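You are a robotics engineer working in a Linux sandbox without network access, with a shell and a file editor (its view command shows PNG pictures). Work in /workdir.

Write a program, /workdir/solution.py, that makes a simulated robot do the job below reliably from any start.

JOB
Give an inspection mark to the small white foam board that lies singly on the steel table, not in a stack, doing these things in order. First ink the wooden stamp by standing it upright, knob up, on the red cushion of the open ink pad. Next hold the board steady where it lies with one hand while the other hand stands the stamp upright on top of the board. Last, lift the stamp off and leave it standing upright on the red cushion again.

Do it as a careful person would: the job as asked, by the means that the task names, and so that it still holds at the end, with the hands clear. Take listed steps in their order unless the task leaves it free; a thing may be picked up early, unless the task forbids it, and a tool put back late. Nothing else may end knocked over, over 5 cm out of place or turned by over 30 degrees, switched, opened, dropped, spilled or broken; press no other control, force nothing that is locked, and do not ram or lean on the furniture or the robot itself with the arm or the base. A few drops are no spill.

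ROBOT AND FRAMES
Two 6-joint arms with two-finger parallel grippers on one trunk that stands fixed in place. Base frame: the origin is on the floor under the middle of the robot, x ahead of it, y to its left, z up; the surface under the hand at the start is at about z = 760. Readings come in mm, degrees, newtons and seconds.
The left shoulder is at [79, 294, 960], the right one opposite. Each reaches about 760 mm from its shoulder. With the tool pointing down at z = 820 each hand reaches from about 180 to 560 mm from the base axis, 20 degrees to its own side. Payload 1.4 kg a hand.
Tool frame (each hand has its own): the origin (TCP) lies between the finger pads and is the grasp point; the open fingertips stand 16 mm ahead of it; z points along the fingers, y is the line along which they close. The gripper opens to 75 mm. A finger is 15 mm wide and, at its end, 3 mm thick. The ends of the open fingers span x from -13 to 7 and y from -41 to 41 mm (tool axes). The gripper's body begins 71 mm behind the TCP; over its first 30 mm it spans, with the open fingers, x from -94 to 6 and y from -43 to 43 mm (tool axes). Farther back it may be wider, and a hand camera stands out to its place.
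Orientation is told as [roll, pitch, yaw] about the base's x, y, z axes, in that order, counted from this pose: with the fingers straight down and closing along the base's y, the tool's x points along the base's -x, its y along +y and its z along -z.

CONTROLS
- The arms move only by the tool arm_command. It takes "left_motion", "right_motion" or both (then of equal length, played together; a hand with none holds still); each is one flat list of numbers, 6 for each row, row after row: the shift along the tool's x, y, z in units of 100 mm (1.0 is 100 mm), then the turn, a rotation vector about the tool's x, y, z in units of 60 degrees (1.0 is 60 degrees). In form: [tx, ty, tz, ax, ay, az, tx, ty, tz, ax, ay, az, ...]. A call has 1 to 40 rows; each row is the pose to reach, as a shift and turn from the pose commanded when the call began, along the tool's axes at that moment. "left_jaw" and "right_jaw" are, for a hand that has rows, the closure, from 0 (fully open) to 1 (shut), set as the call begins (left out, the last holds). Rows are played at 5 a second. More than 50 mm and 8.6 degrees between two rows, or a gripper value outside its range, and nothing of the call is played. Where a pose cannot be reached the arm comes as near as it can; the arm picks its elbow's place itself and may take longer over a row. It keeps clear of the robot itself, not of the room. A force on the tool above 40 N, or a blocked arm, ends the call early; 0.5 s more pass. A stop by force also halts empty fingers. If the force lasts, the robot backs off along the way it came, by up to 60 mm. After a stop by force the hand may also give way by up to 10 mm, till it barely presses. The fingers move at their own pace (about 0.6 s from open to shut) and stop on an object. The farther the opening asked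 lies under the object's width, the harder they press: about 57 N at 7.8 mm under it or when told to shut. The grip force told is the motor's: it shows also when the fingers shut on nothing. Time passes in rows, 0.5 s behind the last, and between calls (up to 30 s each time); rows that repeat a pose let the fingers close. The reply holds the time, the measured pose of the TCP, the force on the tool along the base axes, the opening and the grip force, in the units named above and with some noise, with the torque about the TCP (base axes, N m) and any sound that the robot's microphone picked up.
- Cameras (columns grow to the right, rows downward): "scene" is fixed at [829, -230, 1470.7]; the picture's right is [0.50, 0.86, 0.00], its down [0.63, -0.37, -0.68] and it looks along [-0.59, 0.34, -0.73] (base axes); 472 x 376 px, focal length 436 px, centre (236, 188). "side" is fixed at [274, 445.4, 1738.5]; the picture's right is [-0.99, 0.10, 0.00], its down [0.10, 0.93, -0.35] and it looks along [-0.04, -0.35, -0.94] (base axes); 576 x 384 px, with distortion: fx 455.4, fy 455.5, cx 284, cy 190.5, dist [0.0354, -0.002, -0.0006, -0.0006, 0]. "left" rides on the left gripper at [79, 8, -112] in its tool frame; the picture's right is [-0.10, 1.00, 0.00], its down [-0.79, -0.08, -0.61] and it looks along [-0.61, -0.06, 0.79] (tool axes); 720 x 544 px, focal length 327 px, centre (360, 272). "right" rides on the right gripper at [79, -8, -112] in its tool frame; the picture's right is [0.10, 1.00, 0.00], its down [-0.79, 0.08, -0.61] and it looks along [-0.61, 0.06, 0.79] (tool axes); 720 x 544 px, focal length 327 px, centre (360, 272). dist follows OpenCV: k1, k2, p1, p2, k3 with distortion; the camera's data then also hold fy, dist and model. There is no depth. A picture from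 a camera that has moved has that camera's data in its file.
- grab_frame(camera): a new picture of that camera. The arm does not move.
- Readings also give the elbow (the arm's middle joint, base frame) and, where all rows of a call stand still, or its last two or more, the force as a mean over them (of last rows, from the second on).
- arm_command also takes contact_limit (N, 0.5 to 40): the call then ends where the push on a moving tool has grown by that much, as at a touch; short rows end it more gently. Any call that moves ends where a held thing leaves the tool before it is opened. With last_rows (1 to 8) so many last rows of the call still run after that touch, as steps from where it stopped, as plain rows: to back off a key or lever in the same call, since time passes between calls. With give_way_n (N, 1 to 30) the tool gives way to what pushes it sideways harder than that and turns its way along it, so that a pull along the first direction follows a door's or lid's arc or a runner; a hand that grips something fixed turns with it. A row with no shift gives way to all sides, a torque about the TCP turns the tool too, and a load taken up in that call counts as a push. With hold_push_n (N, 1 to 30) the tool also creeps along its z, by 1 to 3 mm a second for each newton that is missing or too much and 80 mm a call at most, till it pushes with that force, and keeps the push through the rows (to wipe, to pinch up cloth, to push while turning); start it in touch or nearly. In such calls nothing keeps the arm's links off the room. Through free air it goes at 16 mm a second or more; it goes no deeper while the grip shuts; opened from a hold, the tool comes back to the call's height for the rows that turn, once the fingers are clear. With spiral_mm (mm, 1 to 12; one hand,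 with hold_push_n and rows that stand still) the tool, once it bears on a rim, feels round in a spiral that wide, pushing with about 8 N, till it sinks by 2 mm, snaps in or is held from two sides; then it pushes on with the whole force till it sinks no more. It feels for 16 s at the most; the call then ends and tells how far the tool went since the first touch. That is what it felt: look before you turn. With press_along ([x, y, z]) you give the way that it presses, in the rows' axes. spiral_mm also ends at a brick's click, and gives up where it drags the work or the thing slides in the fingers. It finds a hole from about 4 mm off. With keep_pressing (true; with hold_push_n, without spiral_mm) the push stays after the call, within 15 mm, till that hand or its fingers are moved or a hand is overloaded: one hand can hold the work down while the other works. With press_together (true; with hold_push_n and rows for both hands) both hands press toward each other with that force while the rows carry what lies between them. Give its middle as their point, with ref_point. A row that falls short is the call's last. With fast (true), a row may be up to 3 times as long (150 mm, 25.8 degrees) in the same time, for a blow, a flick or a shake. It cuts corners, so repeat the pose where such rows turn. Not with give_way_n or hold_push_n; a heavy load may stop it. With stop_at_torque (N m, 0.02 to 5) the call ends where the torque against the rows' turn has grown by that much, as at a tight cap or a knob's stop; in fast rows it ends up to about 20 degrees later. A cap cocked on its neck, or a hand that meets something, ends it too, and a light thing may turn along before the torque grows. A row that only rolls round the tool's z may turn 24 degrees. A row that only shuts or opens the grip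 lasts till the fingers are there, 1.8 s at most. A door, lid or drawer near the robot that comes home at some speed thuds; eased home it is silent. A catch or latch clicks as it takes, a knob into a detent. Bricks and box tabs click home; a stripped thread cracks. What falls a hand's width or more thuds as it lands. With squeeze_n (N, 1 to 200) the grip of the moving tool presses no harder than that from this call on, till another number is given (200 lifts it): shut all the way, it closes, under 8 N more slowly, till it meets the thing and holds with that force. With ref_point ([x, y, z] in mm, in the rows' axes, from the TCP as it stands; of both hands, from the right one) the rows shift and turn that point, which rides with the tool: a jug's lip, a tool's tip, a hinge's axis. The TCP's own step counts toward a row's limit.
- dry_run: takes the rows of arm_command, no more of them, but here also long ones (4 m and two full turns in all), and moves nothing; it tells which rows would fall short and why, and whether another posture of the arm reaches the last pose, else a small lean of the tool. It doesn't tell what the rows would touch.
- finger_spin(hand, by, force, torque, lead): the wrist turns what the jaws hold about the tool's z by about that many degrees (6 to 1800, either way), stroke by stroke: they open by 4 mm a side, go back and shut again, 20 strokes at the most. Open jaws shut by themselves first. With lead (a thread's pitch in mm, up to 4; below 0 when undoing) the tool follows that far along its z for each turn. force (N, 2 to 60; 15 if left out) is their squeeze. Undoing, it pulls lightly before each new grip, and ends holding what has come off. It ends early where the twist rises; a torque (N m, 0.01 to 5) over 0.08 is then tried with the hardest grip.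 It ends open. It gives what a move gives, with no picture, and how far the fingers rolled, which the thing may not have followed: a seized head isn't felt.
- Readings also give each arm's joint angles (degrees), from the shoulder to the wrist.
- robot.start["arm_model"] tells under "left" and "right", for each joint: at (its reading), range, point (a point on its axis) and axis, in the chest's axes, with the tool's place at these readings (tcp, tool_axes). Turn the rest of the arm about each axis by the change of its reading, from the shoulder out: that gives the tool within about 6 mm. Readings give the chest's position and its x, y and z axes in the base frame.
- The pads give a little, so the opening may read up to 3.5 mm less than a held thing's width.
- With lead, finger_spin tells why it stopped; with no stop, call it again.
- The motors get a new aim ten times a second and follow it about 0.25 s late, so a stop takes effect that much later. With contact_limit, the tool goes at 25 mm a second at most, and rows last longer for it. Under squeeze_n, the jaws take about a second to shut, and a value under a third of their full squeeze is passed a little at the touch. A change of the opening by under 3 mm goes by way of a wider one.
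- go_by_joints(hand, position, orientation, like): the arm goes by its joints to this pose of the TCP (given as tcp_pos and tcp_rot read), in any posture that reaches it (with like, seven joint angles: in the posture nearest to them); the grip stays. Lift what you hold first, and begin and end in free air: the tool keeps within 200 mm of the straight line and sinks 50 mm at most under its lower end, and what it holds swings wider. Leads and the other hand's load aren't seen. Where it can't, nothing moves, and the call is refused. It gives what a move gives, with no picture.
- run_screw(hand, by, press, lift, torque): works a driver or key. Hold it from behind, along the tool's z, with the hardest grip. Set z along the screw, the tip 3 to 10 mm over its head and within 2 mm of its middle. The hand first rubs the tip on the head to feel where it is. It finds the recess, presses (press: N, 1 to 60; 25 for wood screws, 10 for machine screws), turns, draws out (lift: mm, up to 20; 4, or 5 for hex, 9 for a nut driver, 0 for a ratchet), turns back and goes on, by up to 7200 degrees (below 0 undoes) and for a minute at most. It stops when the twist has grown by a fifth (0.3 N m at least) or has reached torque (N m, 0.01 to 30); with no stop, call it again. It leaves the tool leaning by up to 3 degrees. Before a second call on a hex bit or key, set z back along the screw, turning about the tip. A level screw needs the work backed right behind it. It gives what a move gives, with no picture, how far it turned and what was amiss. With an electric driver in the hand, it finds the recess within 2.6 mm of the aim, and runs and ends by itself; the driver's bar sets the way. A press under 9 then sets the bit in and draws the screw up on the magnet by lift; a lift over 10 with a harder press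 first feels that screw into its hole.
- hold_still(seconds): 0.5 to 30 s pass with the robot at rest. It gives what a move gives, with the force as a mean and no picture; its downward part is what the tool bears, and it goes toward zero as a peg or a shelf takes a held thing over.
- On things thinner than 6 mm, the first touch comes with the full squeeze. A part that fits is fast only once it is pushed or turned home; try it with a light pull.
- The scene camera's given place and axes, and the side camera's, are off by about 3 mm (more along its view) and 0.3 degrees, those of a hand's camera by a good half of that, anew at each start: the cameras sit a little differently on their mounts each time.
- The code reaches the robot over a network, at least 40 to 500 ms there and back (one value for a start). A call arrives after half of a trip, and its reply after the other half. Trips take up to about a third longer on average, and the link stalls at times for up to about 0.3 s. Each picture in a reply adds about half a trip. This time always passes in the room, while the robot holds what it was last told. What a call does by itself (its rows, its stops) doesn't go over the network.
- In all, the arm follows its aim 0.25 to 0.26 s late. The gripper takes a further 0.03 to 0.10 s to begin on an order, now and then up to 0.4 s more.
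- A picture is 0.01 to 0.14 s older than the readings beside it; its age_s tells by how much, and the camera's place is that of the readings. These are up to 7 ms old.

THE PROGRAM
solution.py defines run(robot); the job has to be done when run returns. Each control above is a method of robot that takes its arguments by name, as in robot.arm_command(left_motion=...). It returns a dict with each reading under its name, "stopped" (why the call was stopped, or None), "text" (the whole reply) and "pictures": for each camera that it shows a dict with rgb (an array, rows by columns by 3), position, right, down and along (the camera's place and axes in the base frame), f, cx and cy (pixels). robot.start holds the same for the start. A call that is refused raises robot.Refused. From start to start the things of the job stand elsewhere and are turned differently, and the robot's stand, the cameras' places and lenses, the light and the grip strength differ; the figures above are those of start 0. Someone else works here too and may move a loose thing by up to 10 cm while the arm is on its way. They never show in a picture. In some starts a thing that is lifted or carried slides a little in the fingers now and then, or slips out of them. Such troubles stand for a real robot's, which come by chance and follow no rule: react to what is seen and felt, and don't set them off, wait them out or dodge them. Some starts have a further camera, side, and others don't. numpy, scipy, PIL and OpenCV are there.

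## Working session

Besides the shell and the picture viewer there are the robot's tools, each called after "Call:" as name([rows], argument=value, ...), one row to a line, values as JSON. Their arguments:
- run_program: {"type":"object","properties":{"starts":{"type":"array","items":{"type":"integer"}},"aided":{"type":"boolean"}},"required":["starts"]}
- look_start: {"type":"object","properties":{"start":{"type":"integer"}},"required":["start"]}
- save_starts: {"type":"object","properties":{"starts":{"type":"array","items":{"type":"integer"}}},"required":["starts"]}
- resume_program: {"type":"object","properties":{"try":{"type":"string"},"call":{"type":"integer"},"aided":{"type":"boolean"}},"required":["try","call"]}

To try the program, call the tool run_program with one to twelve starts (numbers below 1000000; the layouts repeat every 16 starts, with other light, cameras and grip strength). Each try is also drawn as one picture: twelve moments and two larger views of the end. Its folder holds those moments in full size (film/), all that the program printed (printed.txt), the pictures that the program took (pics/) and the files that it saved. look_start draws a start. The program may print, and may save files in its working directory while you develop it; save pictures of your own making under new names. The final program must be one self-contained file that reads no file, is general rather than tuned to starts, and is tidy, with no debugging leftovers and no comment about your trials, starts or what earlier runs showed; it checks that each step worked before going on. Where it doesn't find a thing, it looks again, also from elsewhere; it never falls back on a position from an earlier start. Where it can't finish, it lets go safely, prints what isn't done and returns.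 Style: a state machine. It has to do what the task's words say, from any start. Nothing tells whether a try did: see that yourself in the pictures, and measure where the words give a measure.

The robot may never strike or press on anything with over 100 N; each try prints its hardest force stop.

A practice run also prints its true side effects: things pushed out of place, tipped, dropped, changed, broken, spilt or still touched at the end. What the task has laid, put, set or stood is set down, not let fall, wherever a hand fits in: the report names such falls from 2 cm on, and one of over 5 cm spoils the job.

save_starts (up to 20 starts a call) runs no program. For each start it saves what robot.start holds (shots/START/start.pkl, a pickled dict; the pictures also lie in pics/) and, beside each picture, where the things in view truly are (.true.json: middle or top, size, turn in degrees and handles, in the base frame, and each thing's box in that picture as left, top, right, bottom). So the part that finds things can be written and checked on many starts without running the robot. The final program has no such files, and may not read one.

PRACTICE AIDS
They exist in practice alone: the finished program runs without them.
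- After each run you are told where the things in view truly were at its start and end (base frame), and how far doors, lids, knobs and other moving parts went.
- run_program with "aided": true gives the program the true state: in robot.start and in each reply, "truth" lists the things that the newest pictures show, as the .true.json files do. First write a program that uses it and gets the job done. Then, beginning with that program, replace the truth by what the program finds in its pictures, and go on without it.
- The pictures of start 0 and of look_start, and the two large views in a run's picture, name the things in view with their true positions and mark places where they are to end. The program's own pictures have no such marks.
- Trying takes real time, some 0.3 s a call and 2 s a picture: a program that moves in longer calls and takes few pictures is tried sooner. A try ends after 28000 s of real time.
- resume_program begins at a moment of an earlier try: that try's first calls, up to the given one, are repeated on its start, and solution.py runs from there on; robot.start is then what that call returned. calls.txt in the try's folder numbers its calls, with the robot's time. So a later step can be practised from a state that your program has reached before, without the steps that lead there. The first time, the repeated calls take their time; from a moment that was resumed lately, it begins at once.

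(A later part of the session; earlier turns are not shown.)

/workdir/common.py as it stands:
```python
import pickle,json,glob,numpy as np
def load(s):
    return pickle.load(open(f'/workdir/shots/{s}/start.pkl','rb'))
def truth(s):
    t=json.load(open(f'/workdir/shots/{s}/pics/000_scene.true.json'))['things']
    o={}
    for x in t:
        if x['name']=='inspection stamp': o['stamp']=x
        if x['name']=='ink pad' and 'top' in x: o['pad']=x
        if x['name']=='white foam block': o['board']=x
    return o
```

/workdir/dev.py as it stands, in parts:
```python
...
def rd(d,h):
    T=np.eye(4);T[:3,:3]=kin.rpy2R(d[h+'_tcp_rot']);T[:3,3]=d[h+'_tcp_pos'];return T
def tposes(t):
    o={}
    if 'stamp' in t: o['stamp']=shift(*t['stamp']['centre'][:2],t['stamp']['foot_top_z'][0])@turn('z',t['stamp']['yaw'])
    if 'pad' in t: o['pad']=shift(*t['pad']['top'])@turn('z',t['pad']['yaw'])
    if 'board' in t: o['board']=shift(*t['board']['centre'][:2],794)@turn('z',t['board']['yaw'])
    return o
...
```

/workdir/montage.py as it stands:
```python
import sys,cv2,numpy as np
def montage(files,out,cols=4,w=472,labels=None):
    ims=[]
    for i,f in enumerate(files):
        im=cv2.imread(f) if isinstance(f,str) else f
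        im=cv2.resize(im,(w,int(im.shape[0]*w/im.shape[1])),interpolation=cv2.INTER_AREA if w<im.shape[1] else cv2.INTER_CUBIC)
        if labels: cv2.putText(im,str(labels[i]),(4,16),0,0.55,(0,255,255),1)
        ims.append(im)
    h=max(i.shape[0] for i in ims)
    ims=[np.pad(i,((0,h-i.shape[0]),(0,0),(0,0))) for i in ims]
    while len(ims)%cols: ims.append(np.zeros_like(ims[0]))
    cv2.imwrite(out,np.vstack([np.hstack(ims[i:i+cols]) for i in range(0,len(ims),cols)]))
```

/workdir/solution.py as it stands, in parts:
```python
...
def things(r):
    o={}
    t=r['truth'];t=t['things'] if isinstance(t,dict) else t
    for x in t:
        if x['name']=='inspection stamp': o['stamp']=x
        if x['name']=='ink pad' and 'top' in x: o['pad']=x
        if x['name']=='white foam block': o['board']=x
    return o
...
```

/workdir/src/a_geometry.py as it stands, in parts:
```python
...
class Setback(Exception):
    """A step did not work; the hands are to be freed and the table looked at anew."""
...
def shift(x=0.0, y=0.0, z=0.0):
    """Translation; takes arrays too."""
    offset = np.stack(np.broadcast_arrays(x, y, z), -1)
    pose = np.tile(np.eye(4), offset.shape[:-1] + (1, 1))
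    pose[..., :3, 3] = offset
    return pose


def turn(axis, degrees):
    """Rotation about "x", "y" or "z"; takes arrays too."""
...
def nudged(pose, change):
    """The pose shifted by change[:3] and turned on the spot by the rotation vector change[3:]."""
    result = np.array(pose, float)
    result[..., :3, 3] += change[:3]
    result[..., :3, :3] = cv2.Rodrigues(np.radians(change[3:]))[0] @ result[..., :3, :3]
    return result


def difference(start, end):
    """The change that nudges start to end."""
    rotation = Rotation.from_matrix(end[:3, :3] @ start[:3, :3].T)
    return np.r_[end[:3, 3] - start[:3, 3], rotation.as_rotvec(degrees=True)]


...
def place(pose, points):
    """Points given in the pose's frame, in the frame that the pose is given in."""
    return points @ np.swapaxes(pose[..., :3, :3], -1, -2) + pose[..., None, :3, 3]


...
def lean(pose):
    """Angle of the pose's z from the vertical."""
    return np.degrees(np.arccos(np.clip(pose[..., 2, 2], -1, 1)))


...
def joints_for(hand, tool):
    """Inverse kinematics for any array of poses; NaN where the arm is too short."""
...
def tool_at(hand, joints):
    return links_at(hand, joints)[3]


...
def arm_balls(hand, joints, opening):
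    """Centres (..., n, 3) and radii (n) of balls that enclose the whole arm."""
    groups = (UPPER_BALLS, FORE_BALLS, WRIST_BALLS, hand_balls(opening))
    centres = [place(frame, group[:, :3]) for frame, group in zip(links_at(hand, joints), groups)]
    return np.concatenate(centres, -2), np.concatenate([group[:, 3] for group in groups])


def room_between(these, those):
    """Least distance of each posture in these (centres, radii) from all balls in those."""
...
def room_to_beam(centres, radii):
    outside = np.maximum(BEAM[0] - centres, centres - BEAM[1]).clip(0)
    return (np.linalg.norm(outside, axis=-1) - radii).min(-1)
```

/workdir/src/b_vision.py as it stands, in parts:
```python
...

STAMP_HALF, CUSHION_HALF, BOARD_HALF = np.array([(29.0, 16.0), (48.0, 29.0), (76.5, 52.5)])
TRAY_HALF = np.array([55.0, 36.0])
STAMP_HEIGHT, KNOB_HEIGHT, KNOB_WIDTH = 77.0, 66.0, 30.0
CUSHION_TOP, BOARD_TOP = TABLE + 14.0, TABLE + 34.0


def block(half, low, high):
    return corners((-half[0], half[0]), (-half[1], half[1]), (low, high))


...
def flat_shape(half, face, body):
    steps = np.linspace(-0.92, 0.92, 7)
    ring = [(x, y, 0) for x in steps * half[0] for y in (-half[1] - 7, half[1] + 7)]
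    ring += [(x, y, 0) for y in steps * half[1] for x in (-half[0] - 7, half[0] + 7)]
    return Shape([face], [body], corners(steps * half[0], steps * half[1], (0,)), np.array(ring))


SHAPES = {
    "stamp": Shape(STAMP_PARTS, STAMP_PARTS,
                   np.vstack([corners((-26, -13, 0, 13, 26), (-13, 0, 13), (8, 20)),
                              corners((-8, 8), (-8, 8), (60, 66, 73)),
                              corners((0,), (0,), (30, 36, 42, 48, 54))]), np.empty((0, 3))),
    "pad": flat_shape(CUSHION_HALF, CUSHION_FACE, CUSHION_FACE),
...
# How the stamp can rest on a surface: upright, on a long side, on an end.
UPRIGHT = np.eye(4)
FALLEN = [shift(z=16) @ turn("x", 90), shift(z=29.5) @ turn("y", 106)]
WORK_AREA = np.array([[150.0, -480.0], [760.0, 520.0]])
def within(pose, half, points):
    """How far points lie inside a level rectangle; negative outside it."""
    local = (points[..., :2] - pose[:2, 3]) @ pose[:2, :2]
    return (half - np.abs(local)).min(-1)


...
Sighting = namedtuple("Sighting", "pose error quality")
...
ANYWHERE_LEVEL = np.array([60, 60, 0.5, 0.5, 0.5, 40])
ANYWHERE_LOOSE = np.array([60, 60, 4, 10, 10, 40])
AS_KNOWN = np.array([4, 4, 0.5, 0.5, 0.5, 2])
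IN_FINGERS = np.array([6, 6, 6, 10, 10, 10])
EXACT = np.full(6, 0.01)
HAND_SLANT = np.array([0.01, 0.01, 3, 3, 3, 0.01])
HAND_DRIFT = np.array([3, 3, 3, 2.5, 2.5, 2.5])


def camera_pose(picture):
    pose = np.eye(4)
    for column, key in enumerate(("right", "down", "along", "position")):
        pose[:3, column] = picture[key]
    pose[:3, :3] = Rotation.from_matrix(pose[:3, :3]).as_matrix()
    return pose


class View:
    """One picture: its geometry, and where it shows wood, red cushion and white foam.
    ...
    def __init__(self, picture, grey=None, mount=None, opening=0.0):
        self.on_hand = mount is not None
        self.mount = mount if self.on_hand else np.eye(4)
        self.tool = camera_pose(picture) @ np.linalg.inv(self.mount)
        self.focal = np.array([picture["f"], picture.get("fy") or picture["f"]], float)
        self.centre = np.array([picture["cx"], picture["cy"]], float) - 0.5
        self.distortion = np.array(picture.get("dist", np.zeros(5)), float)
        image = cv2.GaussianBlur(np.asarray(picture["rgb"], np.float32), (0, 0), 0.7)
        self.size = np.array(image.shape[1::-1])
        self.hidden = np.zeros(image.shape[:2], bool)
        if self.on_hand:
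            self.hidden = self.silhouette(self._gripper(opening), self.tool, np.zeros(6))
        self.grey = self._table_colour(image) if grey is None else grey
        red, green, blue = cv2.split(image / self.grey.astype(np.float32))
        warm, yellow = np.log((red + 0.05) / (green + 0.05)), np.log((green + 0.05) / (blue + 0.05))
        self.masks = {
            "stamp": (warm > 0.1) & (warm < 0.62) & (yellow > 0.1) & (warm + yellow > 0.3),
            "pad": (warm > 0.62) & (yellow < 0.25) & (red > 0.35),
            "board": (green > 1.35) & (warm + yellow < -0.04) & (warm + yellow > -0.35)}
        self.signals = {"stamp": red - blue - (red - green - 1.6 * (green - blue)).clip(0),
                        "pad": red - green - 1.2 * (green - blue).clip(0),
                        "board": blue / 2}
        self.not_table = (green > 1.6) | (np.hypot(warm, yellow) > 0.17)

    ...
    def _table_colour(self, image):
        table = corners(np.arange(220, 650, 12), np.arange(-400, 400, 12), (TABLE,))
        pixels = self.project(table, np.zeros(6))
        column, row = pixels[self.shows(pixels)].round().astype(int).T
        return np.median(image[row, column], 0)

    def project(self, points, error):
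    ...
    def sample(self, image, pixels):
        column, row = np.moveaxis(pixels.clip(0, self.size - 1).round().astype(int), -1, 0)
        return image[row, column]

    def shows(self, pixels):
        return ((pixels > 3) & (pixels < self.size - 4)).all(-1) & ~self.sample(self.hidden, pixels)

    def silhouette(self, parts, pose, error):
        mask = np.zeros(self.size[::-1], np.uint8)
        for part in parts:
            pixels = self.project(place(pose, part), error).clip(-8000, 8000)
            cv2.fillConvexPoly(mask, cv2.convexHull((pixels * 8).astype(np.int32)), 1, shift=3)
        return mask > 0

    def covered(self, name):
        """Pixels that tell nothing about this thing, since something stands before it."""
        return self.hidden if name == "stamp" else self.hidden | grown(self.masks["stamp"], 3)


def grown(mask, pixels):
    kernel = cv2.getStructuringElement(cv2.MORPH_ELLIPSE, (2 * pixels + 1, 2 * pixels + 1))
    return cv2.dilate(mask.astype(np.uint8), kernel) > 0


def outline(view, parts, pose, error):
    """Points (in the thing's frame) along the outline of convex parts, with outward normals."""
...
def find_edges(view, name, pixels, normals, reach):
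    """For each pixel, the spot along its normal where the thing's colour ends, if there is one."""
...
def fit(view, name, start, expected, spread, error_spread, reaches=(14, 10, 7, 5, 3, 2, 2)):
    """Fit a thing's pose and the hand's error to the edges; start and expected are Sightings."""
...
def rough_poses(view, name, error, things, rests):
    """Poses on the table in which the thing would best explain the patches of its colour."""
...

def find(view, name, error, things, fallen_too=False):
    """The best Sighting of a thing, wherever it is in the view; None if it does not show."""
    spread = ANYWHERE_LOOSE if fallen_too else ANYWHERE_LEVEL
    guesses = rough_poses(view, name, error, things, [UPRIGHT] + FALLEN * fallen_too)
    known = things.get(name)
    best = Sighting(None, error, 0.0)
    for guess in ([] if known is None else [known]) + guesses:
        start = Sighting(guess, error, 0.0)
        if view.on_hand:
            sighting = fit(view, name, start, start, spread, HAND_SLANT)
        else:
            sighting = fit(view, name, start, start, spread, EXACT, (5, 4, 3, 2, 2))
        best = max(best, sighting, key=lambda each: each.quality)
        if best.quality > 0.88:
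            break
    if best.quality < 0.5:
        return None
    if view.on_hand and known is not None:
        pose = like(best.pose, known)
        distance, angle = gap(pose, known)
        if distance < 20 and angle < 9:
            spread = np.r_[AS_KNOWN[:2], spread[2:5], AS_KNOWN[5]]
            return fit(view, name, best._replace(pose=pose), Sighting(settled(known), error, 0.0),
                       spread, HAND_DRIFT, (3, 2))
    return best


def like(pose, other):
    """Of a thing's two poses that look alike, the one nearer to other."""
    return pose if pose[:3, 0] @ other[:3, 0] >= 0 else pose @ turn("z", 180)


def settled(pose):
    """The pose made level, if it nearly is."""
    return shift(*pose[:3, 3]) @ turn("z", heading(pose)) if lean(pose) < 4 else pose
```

View /workdir/view/h8.png

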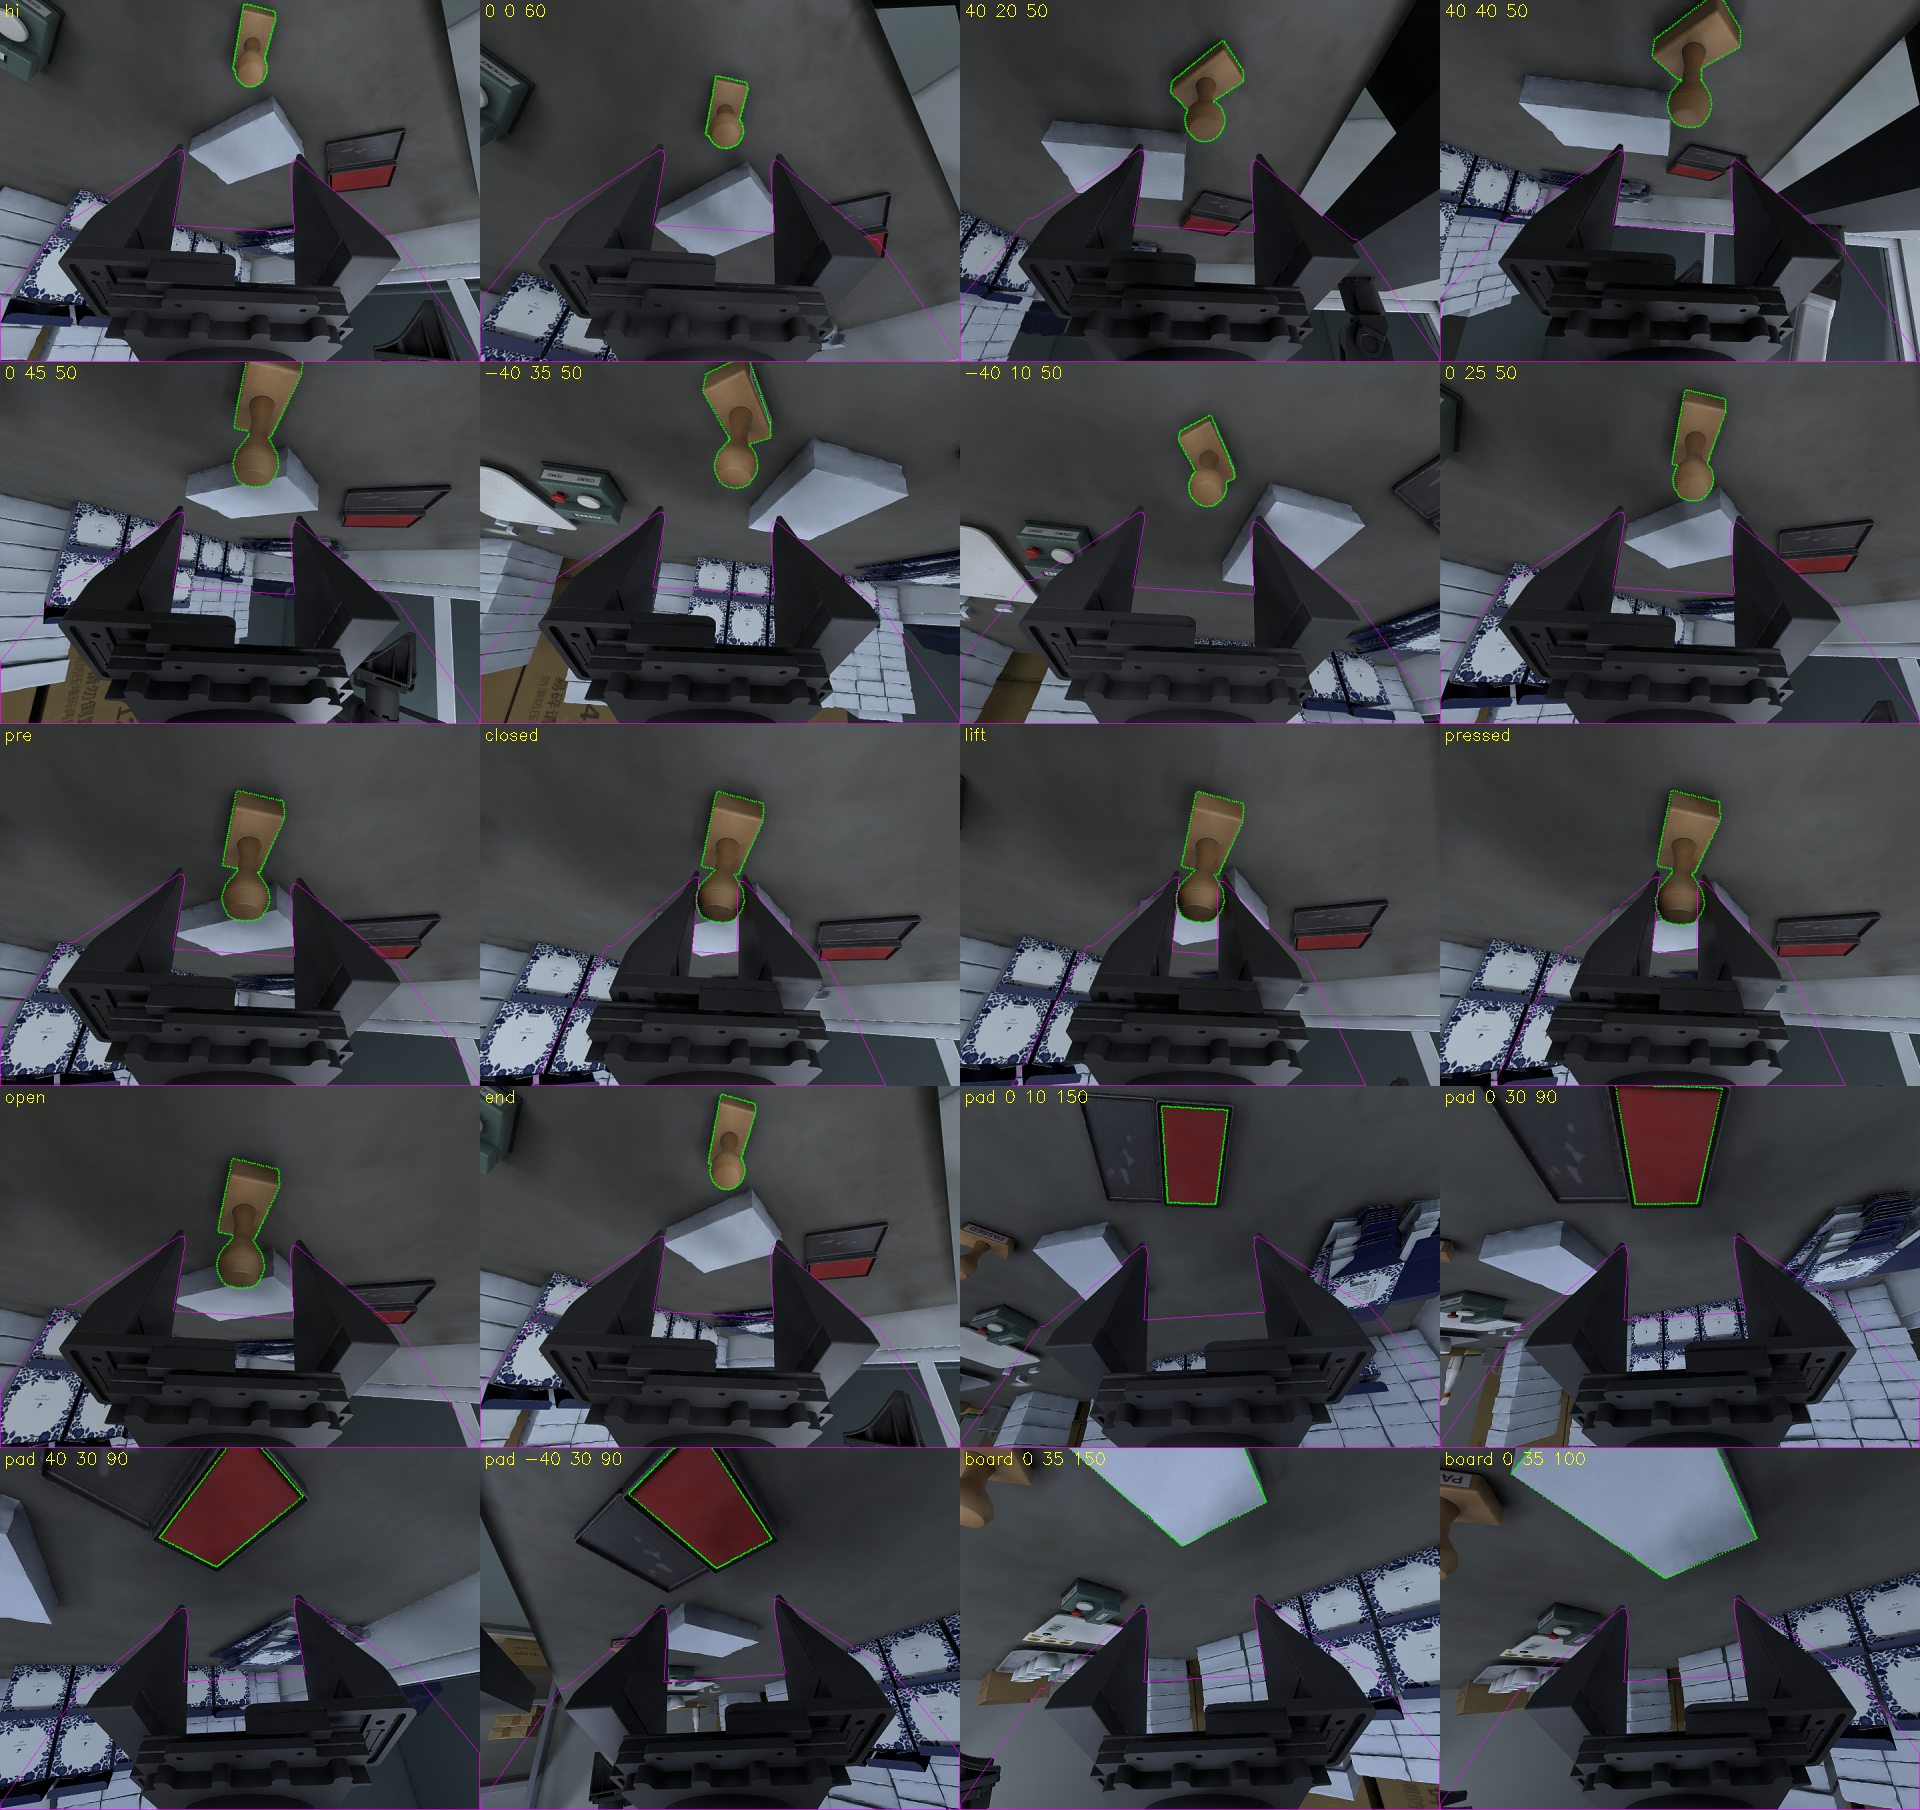

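```bash
cd /workdir; cat > t_cush.py <<'EOF'
from dev import *
import dev
V=[]
for s in range(0,56):
    d=load(s);T=tposes(truth(s))
    V.append((View(d['pictures']['scene']),T))
    if s<30: V.append((View(d['pictures']['side']),T))
H=[]
for s in (2,8):
    S=pickle.load(open(f'runs/004_start{s}/shots.pkl','rb'));d=load(s);T0=tposes(truth(s))
    m=np.linalg.inv(rd(d,'left'))@camera_pose(d['pictures']['left']);g=View(d['pictures']['left'],None,m,75).grey
    H+=[(View(x['pic'],g,m,75),T0) for x in S if x['tag'].startswith('pad')]
for hx,hy in [(48,29),(49,30),(50,31),(51,32),(52,33)]:
    h=np.array([hx,hy],float);f=block(h,0,0);SHAPES['pad']=flat_shape(h,f,f)
    q=[];res=[]
    for v,T in V:
        st=Sighting(T['pad'],np.zeros(6),0);r=fit(v,'pad',st,st,ANYWHERE_LEVEL,EXACT,(5,4,3,2,2))
        if r.quality>.6:
            q.append(r.quality)
            P,n=outline(v,[f],r.pose,r.error);u=v.project(place(r.pose,P),r.error);e,ok=find_edges(v,'pad',u,n,3);m=((e-u)*n).sum(1)
            long=np.abs(P[:,1])>hy-.01
            res.append((np.median(m[ok&long]),np.median(m[ok&~long])))
    z=[]
    for v,T in H:
        r=find(v,'pad',np.zeros(6),T);z.append(r.error[2])
    print(hx,hy,len(q),np.round(np.mean(q),3),np.nanmedian(res,0)*10,np.array(z))
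EOF
python t_cush.py; python -c "
import pickle,cv2
S=pickle.load(open('runs/004_start8/shots.pkl','rb'))
x=[x for x in S if x['tag']=='pad 40 30 90'][0];im=x['pic']['rgb'][:240,80:520,::-1]
cv2.imwrite('view/z.png',cv2.resize((im*1.8).clip(0,255).astype('uint8'),None,fx=2.5,fy=2.5,interpolation=cv2.INTER_CUBIC))"
```

```text
48 29 83 0.796 [ 5.8  5.8] [-12.3  -8.2  -9.1  -5.0 -13.7 -10.7  -9.3  -9.7]
49 30 85 0.966 [ 4.3  3.6] [-5.6 -3.9 -5.1 -1.6 -7.0 -6.2 -5.6 -5.9]
50 31 85 0.974 [ 0.6 -0.3] [ 1.2  0.4 -1.1  1.8 -0.0 -1.8 -2.1 -2.2]Traceback (most recent call last):
  File "/workdir/t_cush.py", line 25, in <module>
    r=find(v,'pad',np.zeros(6),T);z.append(r.error[2])
                                           ^^^^^^^
AttributeError: 'NoneType' object has no attribute 'error'
```

View /workdir/view/z.png

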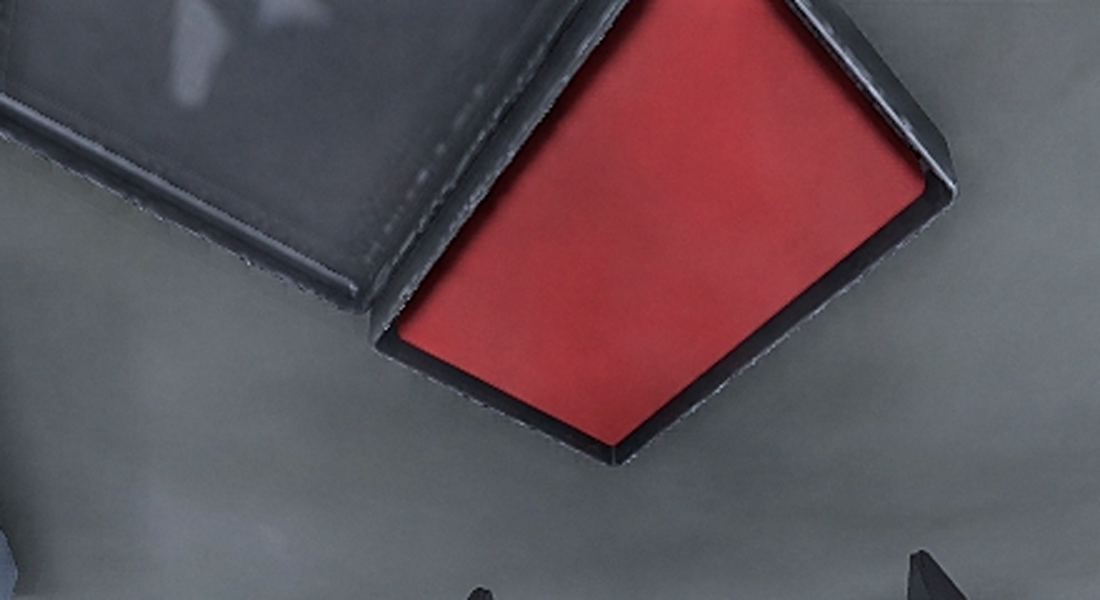

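```bash
cd /workdir; sed -i 's/(48.0, 29.0), (76.5/(50.0, 31.0), (76.5/' src/b_vision.py; cat > t_k.py <<'EOF'
from dev import *
d=load(0)
for h in HANDS: print(h,[ (j['range']) for j in (d['arm_model'][h]['joints'] if 'joints' in d['arm_model'][h] else [])] or d['arm_model'][h])
print(d.keys())
np.set_printoptions(precision=2)
rowsX=[];rowsY=[]
for s in (2,8):
    L=pickle.load(open(f'runs/004_start{s}/log.pkl','rb'));cmd={h:rd(L[0][2],h) for h in HANDS}
    for name,k,r in L[1:]:
        if name!='arm_command': continue
        for h in HANDS:
            if h+'_motion' not in k: continue
            m=np.array(k[h+'_motion']).reshape(-1,6)[-1];S=np.eye(4);S[:3,3]=m[:3]*100;S[:3,:3]=Rotation.from_rotvec(m[3:]*60,degrees=True).as_matrix();cmd[h]=cmd[h]@S
            q=joints_for(h,rd(r,h));lag=joints_for(h,cmd[h])-q
            J=np.array([difference(tool_at(h,q),tool_at(h,q+.01*e))/.01 for e in np.eye(6)]);J[:,:3]*=180/np.pi/1000
            W=np.r_[r.get(h+'_mean force',r[h+'_ft_force']),r[h+'_wrist_torque']]
            rowsX.append(np.radians(lag));rowsY.append(-J@W)
X,Y=np.array(rowsX),np.array(rowsY)
for j in range(6): 
    p=np.polyfit(X[:,j],Y[:,j],1);print(j,p,np.corrcoef(X[:,j],Y[:,j])[0,1].round(2),np.degrees(np.percentile(X[:,j],[0,10,90,100])))
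EOF
python t_k.py
```

```text
left {'at': [16.6, 14.02, 0.0, 93.97, 71.93, 89.58, 16.56], 'range': [[-148.0, 173.0], [-88.0, 118.0], [0.0, 0.0], [2.0, 175.0], [-88.0, 88.0], [2.0, 178.0], [-118.0, 118.0]], 'point': [[60.0, 300.0, -40.9], [79.2, 294.3, 0.0], [79.2, 294.3, 0.0], [140.4, 276.0, 256.1], [381.5, 204.1, 237.6], [419.5, 192.8, 163.6], [381.6, 203.9, 128.3]], 'axis': [[0.0, 0.0, -1.0], [0.2857, 0.9583, 0.0], [0.0, 0.0, 0.0], [0.2857, 0.9583, 0.0], [0.2857, 0.9583, 0.0], [0.9583, -0.2857, 0.0014], [0.0008, 0.0074, 1.0]], 'slides': [False, False, False, False, False, False, False], 'tcp': [337.5, 202.9, -2.7], 'tool_axes': [[-1.0, 0.0007, 0.0008], [0.0007, 1.0, -0.0074], [-0.0008, -0.0074, -1.0]]}
right {'at': [44.2, 17.04, 0.0, 90.0, 72.73, 90.08, 43.95], 'range': [[-148.0, 173.0], [-88.0, 118.0], [0.0, 0.0], [2.0, 175.0], [-88.0, 88.0], [2.0, 178.0], [-118.0, 118.0]], 'point': [[60.0, -300.0, -40.9], [74.3, -286.0, 0.0], [74.3, -286.0, 0.0], [129.8, -232.1, 252.4], [310.3, -56.5, 237.9], [338.9, -28.8, 164.1], [310.7, -56.3, 128.6]], 'axis': [[0.0, 0.0, 1.0], [-0.6971, 0.7169, 0.0], [0.0, 0.0, 0.0], [-0.6971, 0.7169, 0.0], [-0.6971, 0.7169, 0.0], [-0.7169, -0.6971, -0.004], [0.0038, 0.0018, -1.0]], 'slides': [False, False, False, False, False, False, False], 'tcp': [267.2, -56.2, -2.5], 'tool_axes': [[-1.0, -0.0043, -0.0038], [-0.0043, 1.0, 0.0018], [0.0038, 0.0018, -1.0]]}
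dict_keys(['stopped', 'text', 'time', 'left_tcp_pos', 'left_tcp_rot', 'left_ft_force', 'left_wrist_torque', 'left_grip_width', 'left_finger_force', 'left_joint angles', 'left_elbow', 'right_tcp_pos', 'right_tcp_rot', 'right_ft_force', 'right_wrist_torque', 'right_grip_width', 'right_finger_force', 'right_joint angles', 'right_elbow', 'chest position', 'chest axes', 'pictures', 'arm_model'])
0 [ 34.99   0.04] 0.48 [-0.49 -0.28  0.20  0.34]
1 [ 45.16   0.06] 0.62 [-0.89 -0.63  1.34  3.38]
2 [ 96.61   0.02] 0.77 [-1.53 -0.81  0.87  1.63]
3 [-16.25  -0.18] -0.25 [-3.18 -1.08  0.60  1.41]
4 [ 1.66  0.01] 0.09 [-0.73 -0.45  0.53  0.67]
5 [ 12.86   0.03] 0.57 [-0.56 -0.42  0.24  0.55]
```

```bash
cd /workdir; cat > t_clut.py <<'EOF'
from dev import *
ims=[]
for s in (0,3,5,6,9,10,13,15,20,26,31,46):
    d=load(s);p=d['pictures']['scene'];v=View(p);im=p['rgb'][...,::-1].copy();im[v.not_table]=(im[v.not_table]*.5+(0,0,127)).astype('uint8');ims.append(im)
montage(ims,'view/c.png',4,400)
EOF
python t_clut.py
```

```text
(no output)
```

View /workdir/view/c.png

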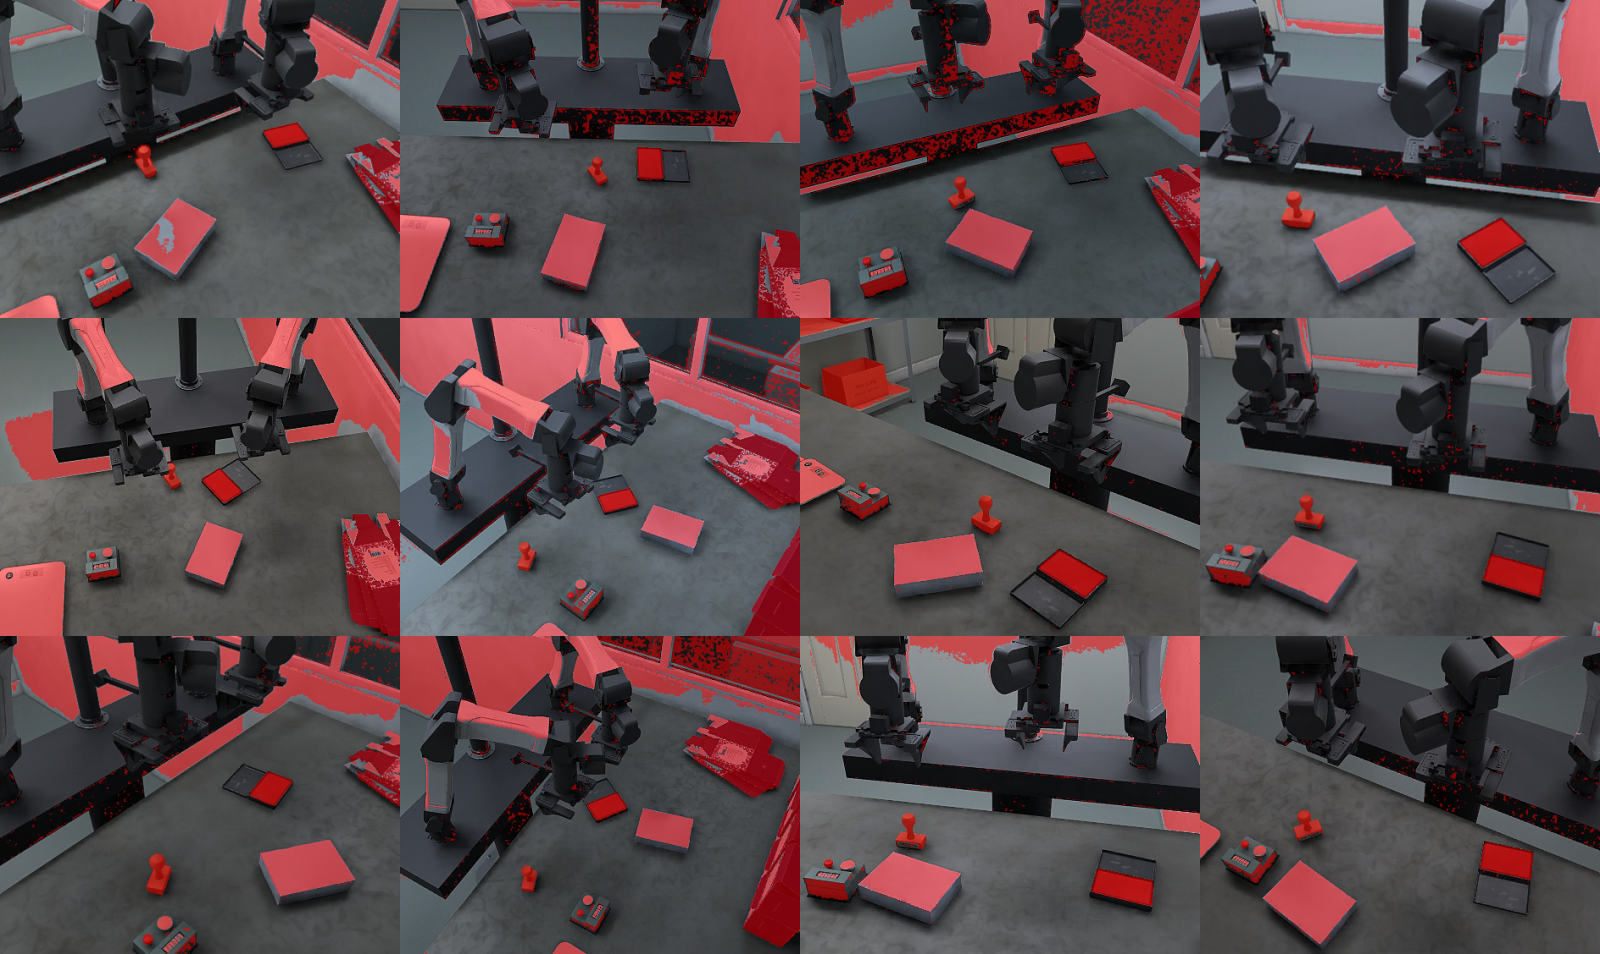

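```bash
cd /workdir; python - <<'EOF'
import re
p='src/b_vision.py';s=open(p).read()
s=s.replace('''        self.grey = self._table_colour(image) if grey is None else grey
''','''        self.shaded = self.hidden.copy()
        self.grey = self._table_colour(image) if grey is None else grey
''')
s=s.replace('''    def covered(self, name):
        """Pixels that tell nothing about this thing, since something stands before it."""
        return self.hidden if name == "stamp" else self.hidden | grown(self.masks["stamp"], 3)
''','''    def shade(self, centres, radii, error):
        """Note that these balls may stand between the camera and the table."""
        camera = nudged(self.tool, error) @ self.mount
        depths = (centres - camera[:3, 3]) @ camera[:3, 2]
        mask = self.shaded.astype(np.uint8)
        for pixel, radius, depth in zip(self.project(centres, error), radii, depths):
            if depth > 2 * radius and (np.abs(pixel - self.centre) < self.size).all():
                cv2.circle(mask, pixel.astype(int), int(self.focal[0] * radius / depth), 1, -1)
        self.shaded = mask > 0

    def covered(self, name):
        """Pixels that tell nothing about this thing, since something stands before it."""
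        return self.hidden if name == "stamp" else self.shaded | grown(self.masks["stamp"], 3)
''')
a=s.index('def find(view, name');b=s.index('def like(')
s=s[:a]+'''def best_fit(view, name, guesses, error, spread):
    """The best Sighting that grows out of the guesses."""
    best = Sighting(None, error, 0.0)
    for guess in guesses:
        start = Sighting(guess, error, 0.0)
        if view.on_hand:
            sighting = fit(view, name, start, start, spread, HAND_SLANT)
            excess = (np.abs(sighting.error) / HAND_ERROR_MAX).max() - 1
            sighting = sighting._replace(quality=sighting.quality - max(excess, 0))
        else:
            sighting = fit(view, name, start, start, spread, EXACT, (5, 4, 3, 2, 2))
        best = max(best, sighting, key=lambda each: each.quality)
        if best.quality > SURE:
            break
    return best


def find(view, name, error, things):
    """The best Sighting of a thing, wherever it is in the view."""
    known = things.get(name)
    as_known = [] if known is None else [known]
    spread = ANYWHERE_LEVEL
    level = [pose for pose in as_known if lean(pose) < LEVEL]
    best = best_fit(view, name, level + rough_poses(view, name, error, things, [UPRIGHT]),
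                    error, spread)
    if name == "stamp" and best.quality < SURE:
        loose = best_fit(view, name, as_known + rough_poses(view, name, error, things, FALLEN),
                         error, ANYWHERE_LOOSE)
        if loose.quality > best.quality + 0.08:
            best, spread = loose, ANYWHERE_LOOSE
    if best.quality == 0 or known is None:
        return best
    best = best._replace(pose=like(best.pose, known))
    if view.on_hand and not moved(known, best.pose):
        spread = np.r_[AS_KNOWN[:2], spread[2:5], AS_KNOWN[5]]
        expected = Sighting(settled(known), error, 0.0)
        best = fit(view, name, best, expected, spread, HAND_DRIFT, (3, 2))
    return best


def find_held(view, expected, error):
    """The Sighting of the stamp near its expected pose, where it may have swung or slid."""
    tool = nudged(view.tool, error)
    about_knob = expected @ KNOB
    best = Sighting(None, error, 0.0)
    for slide, swing in itertools.product((0, 10), (0, 15, -15, 32, -32, 50, -50)):
        guess = nudged(about_knob, np.r_[0, 0, -slide, swing * tool[:3, 1]]) @ np.linalg.inv(KNOB)
        start = Sighting(guess, error, 0.0)
        best = max(best, fit(view, "stamp", start, start, IN_FINGERS, EXACT),
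                   key=lambda each: each.quality)
        if best.quality > 0.8:
            break
    return best


def moved(before, now):
    distance, angle = gap(before, like(now, before))
    return distance > 22 or angle > 12


'''+s[b:]
s=s.replace('''    return pose if pose[:3, 0] @ other[:3, 0] >= 0 else pose @ turn("z", 180)
''','''    return pose if np.sum(pose[:3, :2] * other[:3, :2]) >= 0 else pose @ turn("z", 180)
''')
s=s.replace('if lean(pose) < 4 else pose','if lean(pose) < LEVEL else pose')
s=s.replace('''HAND_DRIFT = np.array([3, 3, 3, 2.5, 2.5, 2.5])
''','''HAND_DRIFT = np.array([3, 3, 3, 2.5, 2.5, 2.5])

HAND_ERROR_MAX = np.array([30, 30, 16, 10, 10, 15])
LEVEL = 5.0                             # lean under which a thing counts as level
SURE, LIKELY, FAINT = 0.88, 0.72, 0.55  # qualities of a Sighting
''')
s=s.replace('''UPRIGHT = np.eye(4)
''','''UPRIGHT = np.eye(4)
''').replace('''CUSHION_TOP, BOARD_TOP = TABLE + 14.0, TABLE + 34.0
''','''CUSHION_TOP, BOARD_TOP = TABLE + 14.0, TABLE + 34.0
KNOB = shift(z=KNOB_HEIGHT)
''')
open(p,'w').write(s)
EOF
cat > src/c_terrain.py <<'EOF'


# ---------------------------------------------------------------- the lie of the table

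CELL = 5.0
CELLS = np.stack(np.meshgrid(*(np.arange(low, high, CELL) for low, high in WORK_AREA.T), [TABLE],
                             indexing="ij"), -1)[:, :, 0]
CLUTTER_TOP = TABLE + 48.0
PAD_WITH_LID_HALF = TRAY_HALF * (1, 3)      # the lid lies open on one long side or the other
STAMP_BOX = block(STAMP_HALF, 0, STAMP_HEIGHT)


def clutter_in(view, things):
    """The cells where the view shows something that is neither the table nor one of the things."""
    explained = view.shaded
    for name, pose in things.items():
        explained = explained | grown(view.silhouette(SHAPES[name].body, pose, np.zeros(6)), 6)
    strange = cv2.morphologyEx((view.not_table & ~explained).astype(np.uint8), cv2.MORPH_OPEN,
                               np.ones((3, 3), np.uint8)) > 0
    pixels = view.project(CELLS + (0, 0, 20), np.zeros(6))
    return view.shows(pixels) & view.sample(strange, pixels) & (CELLS[..., 0] > BEAM[1, 0] + 70)


class Terrain:
    """Heights of what stands on the table."""

    def __init__(self, things, clutter, without=()):
        self.heights = np.where(grown(clutter, 3), CLUTTER_TOP, TABLE).astype(np.float32)
        for name in set(things) - set(without):
            if name == "stamp":
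                box = place(things[name], STAMP_BOX)
                pose, half, top = shift(*box.mean(0)), np.ptp(box, axis=0)[:2] / 2, box[:, 2].max()
            else:
                pose, top = things[name], things[name][2, 3]
                half = PAD_WITH_LID_HALF if name == "pad" else BOARD_HALF
            self.heights[(within(pose, half, CELLS) > 0) & (self.heights < top)] = top
        self.spread = {}

    def height(self, points, radius):
        """The greatest height within the radius of each point."""
        cells = int(np.ceil(radius / CELL))
        if cells not in self.spread:
            disc = cv2.getStructuringElement(cv2.MORPH_ELLIPSE, (2 * cells + 1, 2 * cells + 1))
            self.spread[cells] = cv2.dilate(self.heights, disc)
        index = ((points[..., :2] - WORK_AREA[0]) / CELL).round().astype(int)
        row, column = np.moveaxis(index.clip(0, np.array(self.heights.shape) - 1), -1, 0)
        return self.spread[cells][row, column]

    def room(self, centres, radii):
        """Least room between each posture's balls and the table's things or the robot's beam."""
        above = centres[..., 2] - radii - self.height(centres, 20)
        return np.minimum(above.min(-1), room_to_beam(centres, radii))
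EOF
cat > src/d_hands.py <<'EOF'


# ---------------------------------------------------------------- moving

BRISK, GENTLE, SLOW = 40.0, 22.0, 8.0   # mm a row
ROW_TURN, ROWS_PER_CALL = 5.0, 40
FULL_OPENING, OPENING, SQUEEZE = 75.0, 62.0, 40.0
FINGERTIP = shift(-2.0, 0.0, 16.0)
PARKED = {"left": shift(300, 390, 985) @ aim(15, 8), "right": shift(300, -390, 985) @ aim(-15, 8)}


def line(start, end, count=12):
    """Poses on the straight way from start to end."""
    change = difference(start, end)
    return np.array([nudged(start, share * change) for share in np.linspace(0, 1, count)])


class Rig:
    """The robot, its latest readings and its cameras."""

    def __init__(self, robot):
        self.robot, self.readings = robot, robot.start
        pictures = robot.start["pictures"]
        self.fixed_cameras = [name for name in ("scene", "side") if name in pictures]
        self.hands = left, right = [Hand(self, name) for name in HANDS]
        left.other, right.other = right, left

    def call(self, control, **arguments):
        try:
            return getattr(self.robot, control)(**arguments)
        except self.robot.Refused as refusal:
            raise Setback(f"{control} was refused: {refusal}") from None

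    def act(self, control, **arguments):
        self.readings = self.call(control, **arguments)

    def picture(self, camera):
        return self.call("grab_frame", camera=camera)["pictures"][camera]

    def view(self, camera):
        """A new View from a fixed camera."""
        view = View(self.picture(camera))
        for hand in self.hands:
            view.shade(*hand.balls(), np.zeros(6))
        return view


class Hand:
    """One arm. It takes true poses, and allows for its error, its friction and its softness."""

    def __init__(self, rig, name):
        self.rig, self.name, self.other = rig, name, None
        self.error = np.zeros(6)                        # nudges the pose as read to the true one
        self.lag = np.array([-JOINT_DRAG, JOINT_DRAG])  # command less reading: falling, rising
        self.commanded, self.in_step = self.pose_read, False
        self.grip = None                                # the tool in the held stamp's frame
        picture = rig.readings["pictures"][name]
        self.mount = np.linalg.inv(self.pose_read) @ camera_pose(picture)
        self.grey = View(picture, None, self.mount, self.opening).grey

    def reading(self, what):
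        return self.rig.readings[f"{self.name}_{what}"]

    @property
    def opening(self):
        return self.reading("grip_width")

    @property
    def pose_read(self):
        roll, pitch, yaw = self.reading("tcp_rot")
        return (shift(*self.reading("tcp_pos")) @ turn("z", yaw) @ turn("y", pitch)
                @ turn("x", roll) @ FINGERS_DOWN)

    @property
    def pose(self):
        return nudged(self.pose_read, self.error)

    @property
    def joints(self):
        return joints_for(self.name, self.pose_read)

    @property
    def stamp(self):
        """Pose of the held stamp."""
        return self.pose @ np.linalg.inv(self.grip)

    def joints_to(self, poses):
        return joints_for(self.name, nudged(poses, -self.error))

    def balls(self, joints=None, opening=None):
        return arm_balls(self.name, self.joints if joints is None else joints,
                         self.opening if opening is None else opening)

    def view(self):
        """A new View from this hand's camera."""
        view = View(self.rig.picture(self.name), self.grey, self.mount, self.opening)
        view.shade(*self.other.balls(), self.error)
        return view

    def play(self, joints, **options):
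        """Command these joint angles, one set a row."""
        tools = tool_at(self.name, joints)
        for first in range(0, len(tools), ROWS_PER_CALL):
            batch = tools[first:first + ROWS_PER_CALL]
            steps = np.linalg.inv(self.commanded) @ batch
            turns = Rotation.from_matrix(steps[:, :3, :3]).as_rotvec(degrees=True)
            options[f"{self.name}_motion"] = np.c_[steps[:, :3, 3] / 100, turns / 60].ravel().tolist()
            self.rig.act("arm_command", **options)
            self.commanded = batch[-1]
            stopped = self.rig.readings["stopped"]
            if stopped or gap(self.commanded, self.pose_read)[0] > 60:
                self.commanded, self.in_step = self.pose_read, False
                raise Setback(f"the {self.name} arm stopped short: {stopped}")

    def get_in_step(self):
        """Make the pose last commanded a known one; the hand has to be in free air."""
        if not self.in_step:
            pose = self.pose_read
            self.rig.act("go_by_joints", hand=self.name, position=list(self.reading("tcp_pos")),
                         orientation=list(self.reading("tcp_rot")),
                         like=list(self.reading("joint angles")))
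            self.commanded, self.in_step = pose, True

    def follow(self, path, pace, push=None):
        """Go through the joint angles of path, easing in and out.

        Each joint is commanded ahead by its lag. push holds further angles, added at the end to
        press on something; without it the lag is measured anew.
        """
        path = np.vstack([self.joints, path])
        if not np.isfinite(path).all():
            raise Setback(f"the {self.name} arm does not reach")
        tools = tool_at(self.name, path)
        steps = np.array([gap(*pair) for pair in zip(tools, tools[1:])]) / (pace, ROW_TURN)
        marks = np.r_[0, np.cumsum(steps.max(1) + 1e-6)]
        share = np.linspace(0, 1, int(1.5 * marks[-1]) + 3)
        share = share * share * (3 - 2 * share)
        joints = np.array([np.interp(share * marks[-1], marks, angles) for angles in path.T]).T
        rising = (np.diff(joints, axis=0) > 0).astype(int)
        commands = joints[1:] + self.lag[rising, range(6)]
        self.play(commands if push is None else commands + share[1:, None] * push)
        if push is None:
            self.lag[rising[-1], range(6)] = (commands[-1] - self.joints).clip(-3, 3)

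    def require_room(self, path, terrain):
        """Refuse a path that comes close to the other arm or to the table's things."""
        if not np.isfinite(path).all():
            raise Setback(f"the {self.name} arm does not reach")
        balls = self.balls(np.vstack([self.joints, path]))
        for room, least in ((room_between(balls, self.other.balls()), 8), (terrain.room(*balls), 0)):
            if room.min() < min(least, room[0] - 3):
                raise Setback(f"the {self.name} arm has no room")

    def travel(self, pose, terrain):
        """Go a long way by the joints, in an arch."""
        self.get_in_step()
        share = np.linspace(0, 1, 21)[1:]
        path = self.joints + share[:, None] * (self.joints_to(pose) - self.joints)
        path[:, 1] -= min(6, gap(self.pose, pose)[0] / 40) * np.sin(np.pi * share)
        self.require_room(path, terrain)
        self.follow(path, BRISK)

    def park(self, terrain):
        if gap(self.pose, PARKED[self.name])[0] > 40:
            self.travel(PARKED[self.name], terrain)

    def glide(self, pose, pace=GENTLE):
        """Go in a straight line."""
        self.follow(self.joints_to(line(self.pose, pose)[1:]), pace)

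    def settle(self, pose):
        """Go in a straight line and correct until the hand is there."""
        for _ in range(4):
            distance, angle = gap(self.pose, pose)
            if distance < 1.3 and angle < 0.8:
                return
            self.glide(pose)
        if gap(self.pose, pose)[0] > 6:
            raise Setback(f"the {self.name} hand does not get to its place")

    def press(self, pose, point, force):
        """Come down on the point (tool frame) near pose until it bears, and leave it pressing."""
        def height(tool):
            return place(tool, point[None])[..., 0, 2]

        joints = self.joints_to(pose)
        levers = (height(tool_at(self.name, joints + 0.01 * np.eye(6)))
                  - height(tool_at(self.name, joints))) / np.radians(0.01) / 1000
        per_newton = -np.degrees(levers / JOINT_STIFFNESS)
        self.follow(self.joints_to(line(self.pose, pose)[1:]), SLOW, 0 * per_newton)
        for _ in range(6):
            before = height(self.pose)
            lower = shift(z=before - height(pose) - 2) @ pose
            self.follow(self.joints_to(lower), SLOW, TOUCH_FORCE * per_newton)
            if before - height(self.pose) < 1.5:
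                break
        if abs(height(self.pose) - height(pose)) > 10:
            raise Setback(f"the {self.name} hand met no surface at the expected height")
        if force > TOUCH_FORCE:
            self.follow(self.joints_to(lower), SLOW, force * per_newton)

    def bearing(self):
        """The upward force on the tool."""
        self.rig.act("hold_still", seconds=0.6)
        return self.reading("mean force")[2]

    def relax(self):
        """Take the push off, without moving."""
        self.play(np.tile(self.joints + self.lag.mean(0), (2, 1)))

    def set_opening(self, opening):
        still = np.tile(joints_for(self.name, self.commanded), (7, 1))
        self.play(still, squeeze_n=SQUEEZE, **{f"{self.name}_jaw": 1 - opening / FULL_OPENING})

    def holds_something(self):
        return 8 < self.opening < KNOB_WIDTH + 6
EOF
sed -i 's/^FINGERTIP = shift(-2.0, 0.0, 16.0)/TOUCH_FORCE, HOLD_FORCE = 2.5, 8.0\nFINGERTIP = np.array([-2.0, 0.0, 16.0])/' src/d_hands.py
cat > build.py <<'EOF'
import glob,sys
parts=sorted(glob.glob('/workdir/src/*.py'))
if len(sys.argv)>1 and sys.argv[1].startswith('exp'): parts=[p for p in parts if 'f_job' not in p]
s=''.join(open(p).read() for p in parts)
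for extra in sys.argv[1:]: s+='\n\n'+open('/workdir/'+extra).read()
open('/workdir/solution.py','w').write(s);compile(s,'solution.py','exec');print(len(s.splitlines()),'lines')
EOF
cat > exp_press.py <<'EOF'
import pickle
def run(robot):
    np.set_printoptions(precision=1,suppress=True,linewidth=170,floatmode='fixed',sign=' ')
    rig=Rig(robot);L,R=rig.hands;ter=Terrain({},np.zeros(CELLS.shape[:2],bool));log=[]
    for h in rig.hands: h.park(ter);print(h.name,difference(PARKED[h.name],h.pose),h.lag.ravel()*10)
    L.set_opening(0)
    for x,y,az,tilt,roll in [(400,200,-15,10,0),(560,200,-10,40,0),(480,130,-70,35,0),(480,130,-30,35,-70)]:
        P=shift(x,y,TABLE)@aim(az,tilt)@turn('z',roll)@shift(*-FINGERTIP);up=shift(z=25)@P
        L.travel(shift(z=60)@P,ter);print('travel',difference(shift(z=60)@P,L.pose),L.joints)
        for i in range(3): L.glide(up);print(' glide',difference(up,L.pose),L.lag.ravel()*10)
        joints=L.joints_to(P);height=lambda t:place(t,FINGERTIP[None])[...,0,2]
        per=-np.degrees((height(tool_at('left',joints+.01*np.eye(6)))-height(tool_at('left',joints)))/np.radians(.01)/1000/JOINT_STIFFNESS)
        L.glide(shift(z=10)@P);print(' air',round(L.bearing(),1),L.reading('mean force'),per*10)
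        try: L.press(P,FINGERTIP,2)
        except Setback as e: print(e)
        z0=height(L.pose)-height(P);low=shift(z=z0-2)@P
        for f in (2.5,5,8,12,16):
            L.follow(L.joints_to(low),SLOW,f*per);L.bearing()
            lag=joints_for('left',L.commanded)-L.joints
            print(' f',f,np.array(L.reading('mean force')),difference(P,L.pose),'lag',lag)
            log.append((L.joints,lag,L.reading('mean force'),L.reading('wrist_torque')))
        L.relax();print(' relax',round(L.bearing(),1),difference(P,L.pose))
        L.glide(shift(z=60)@P)
    pickle.dump(log,open('press.pkl','wb'))
EOF
python build.py exp_press.py
```

```text
875 lines
```

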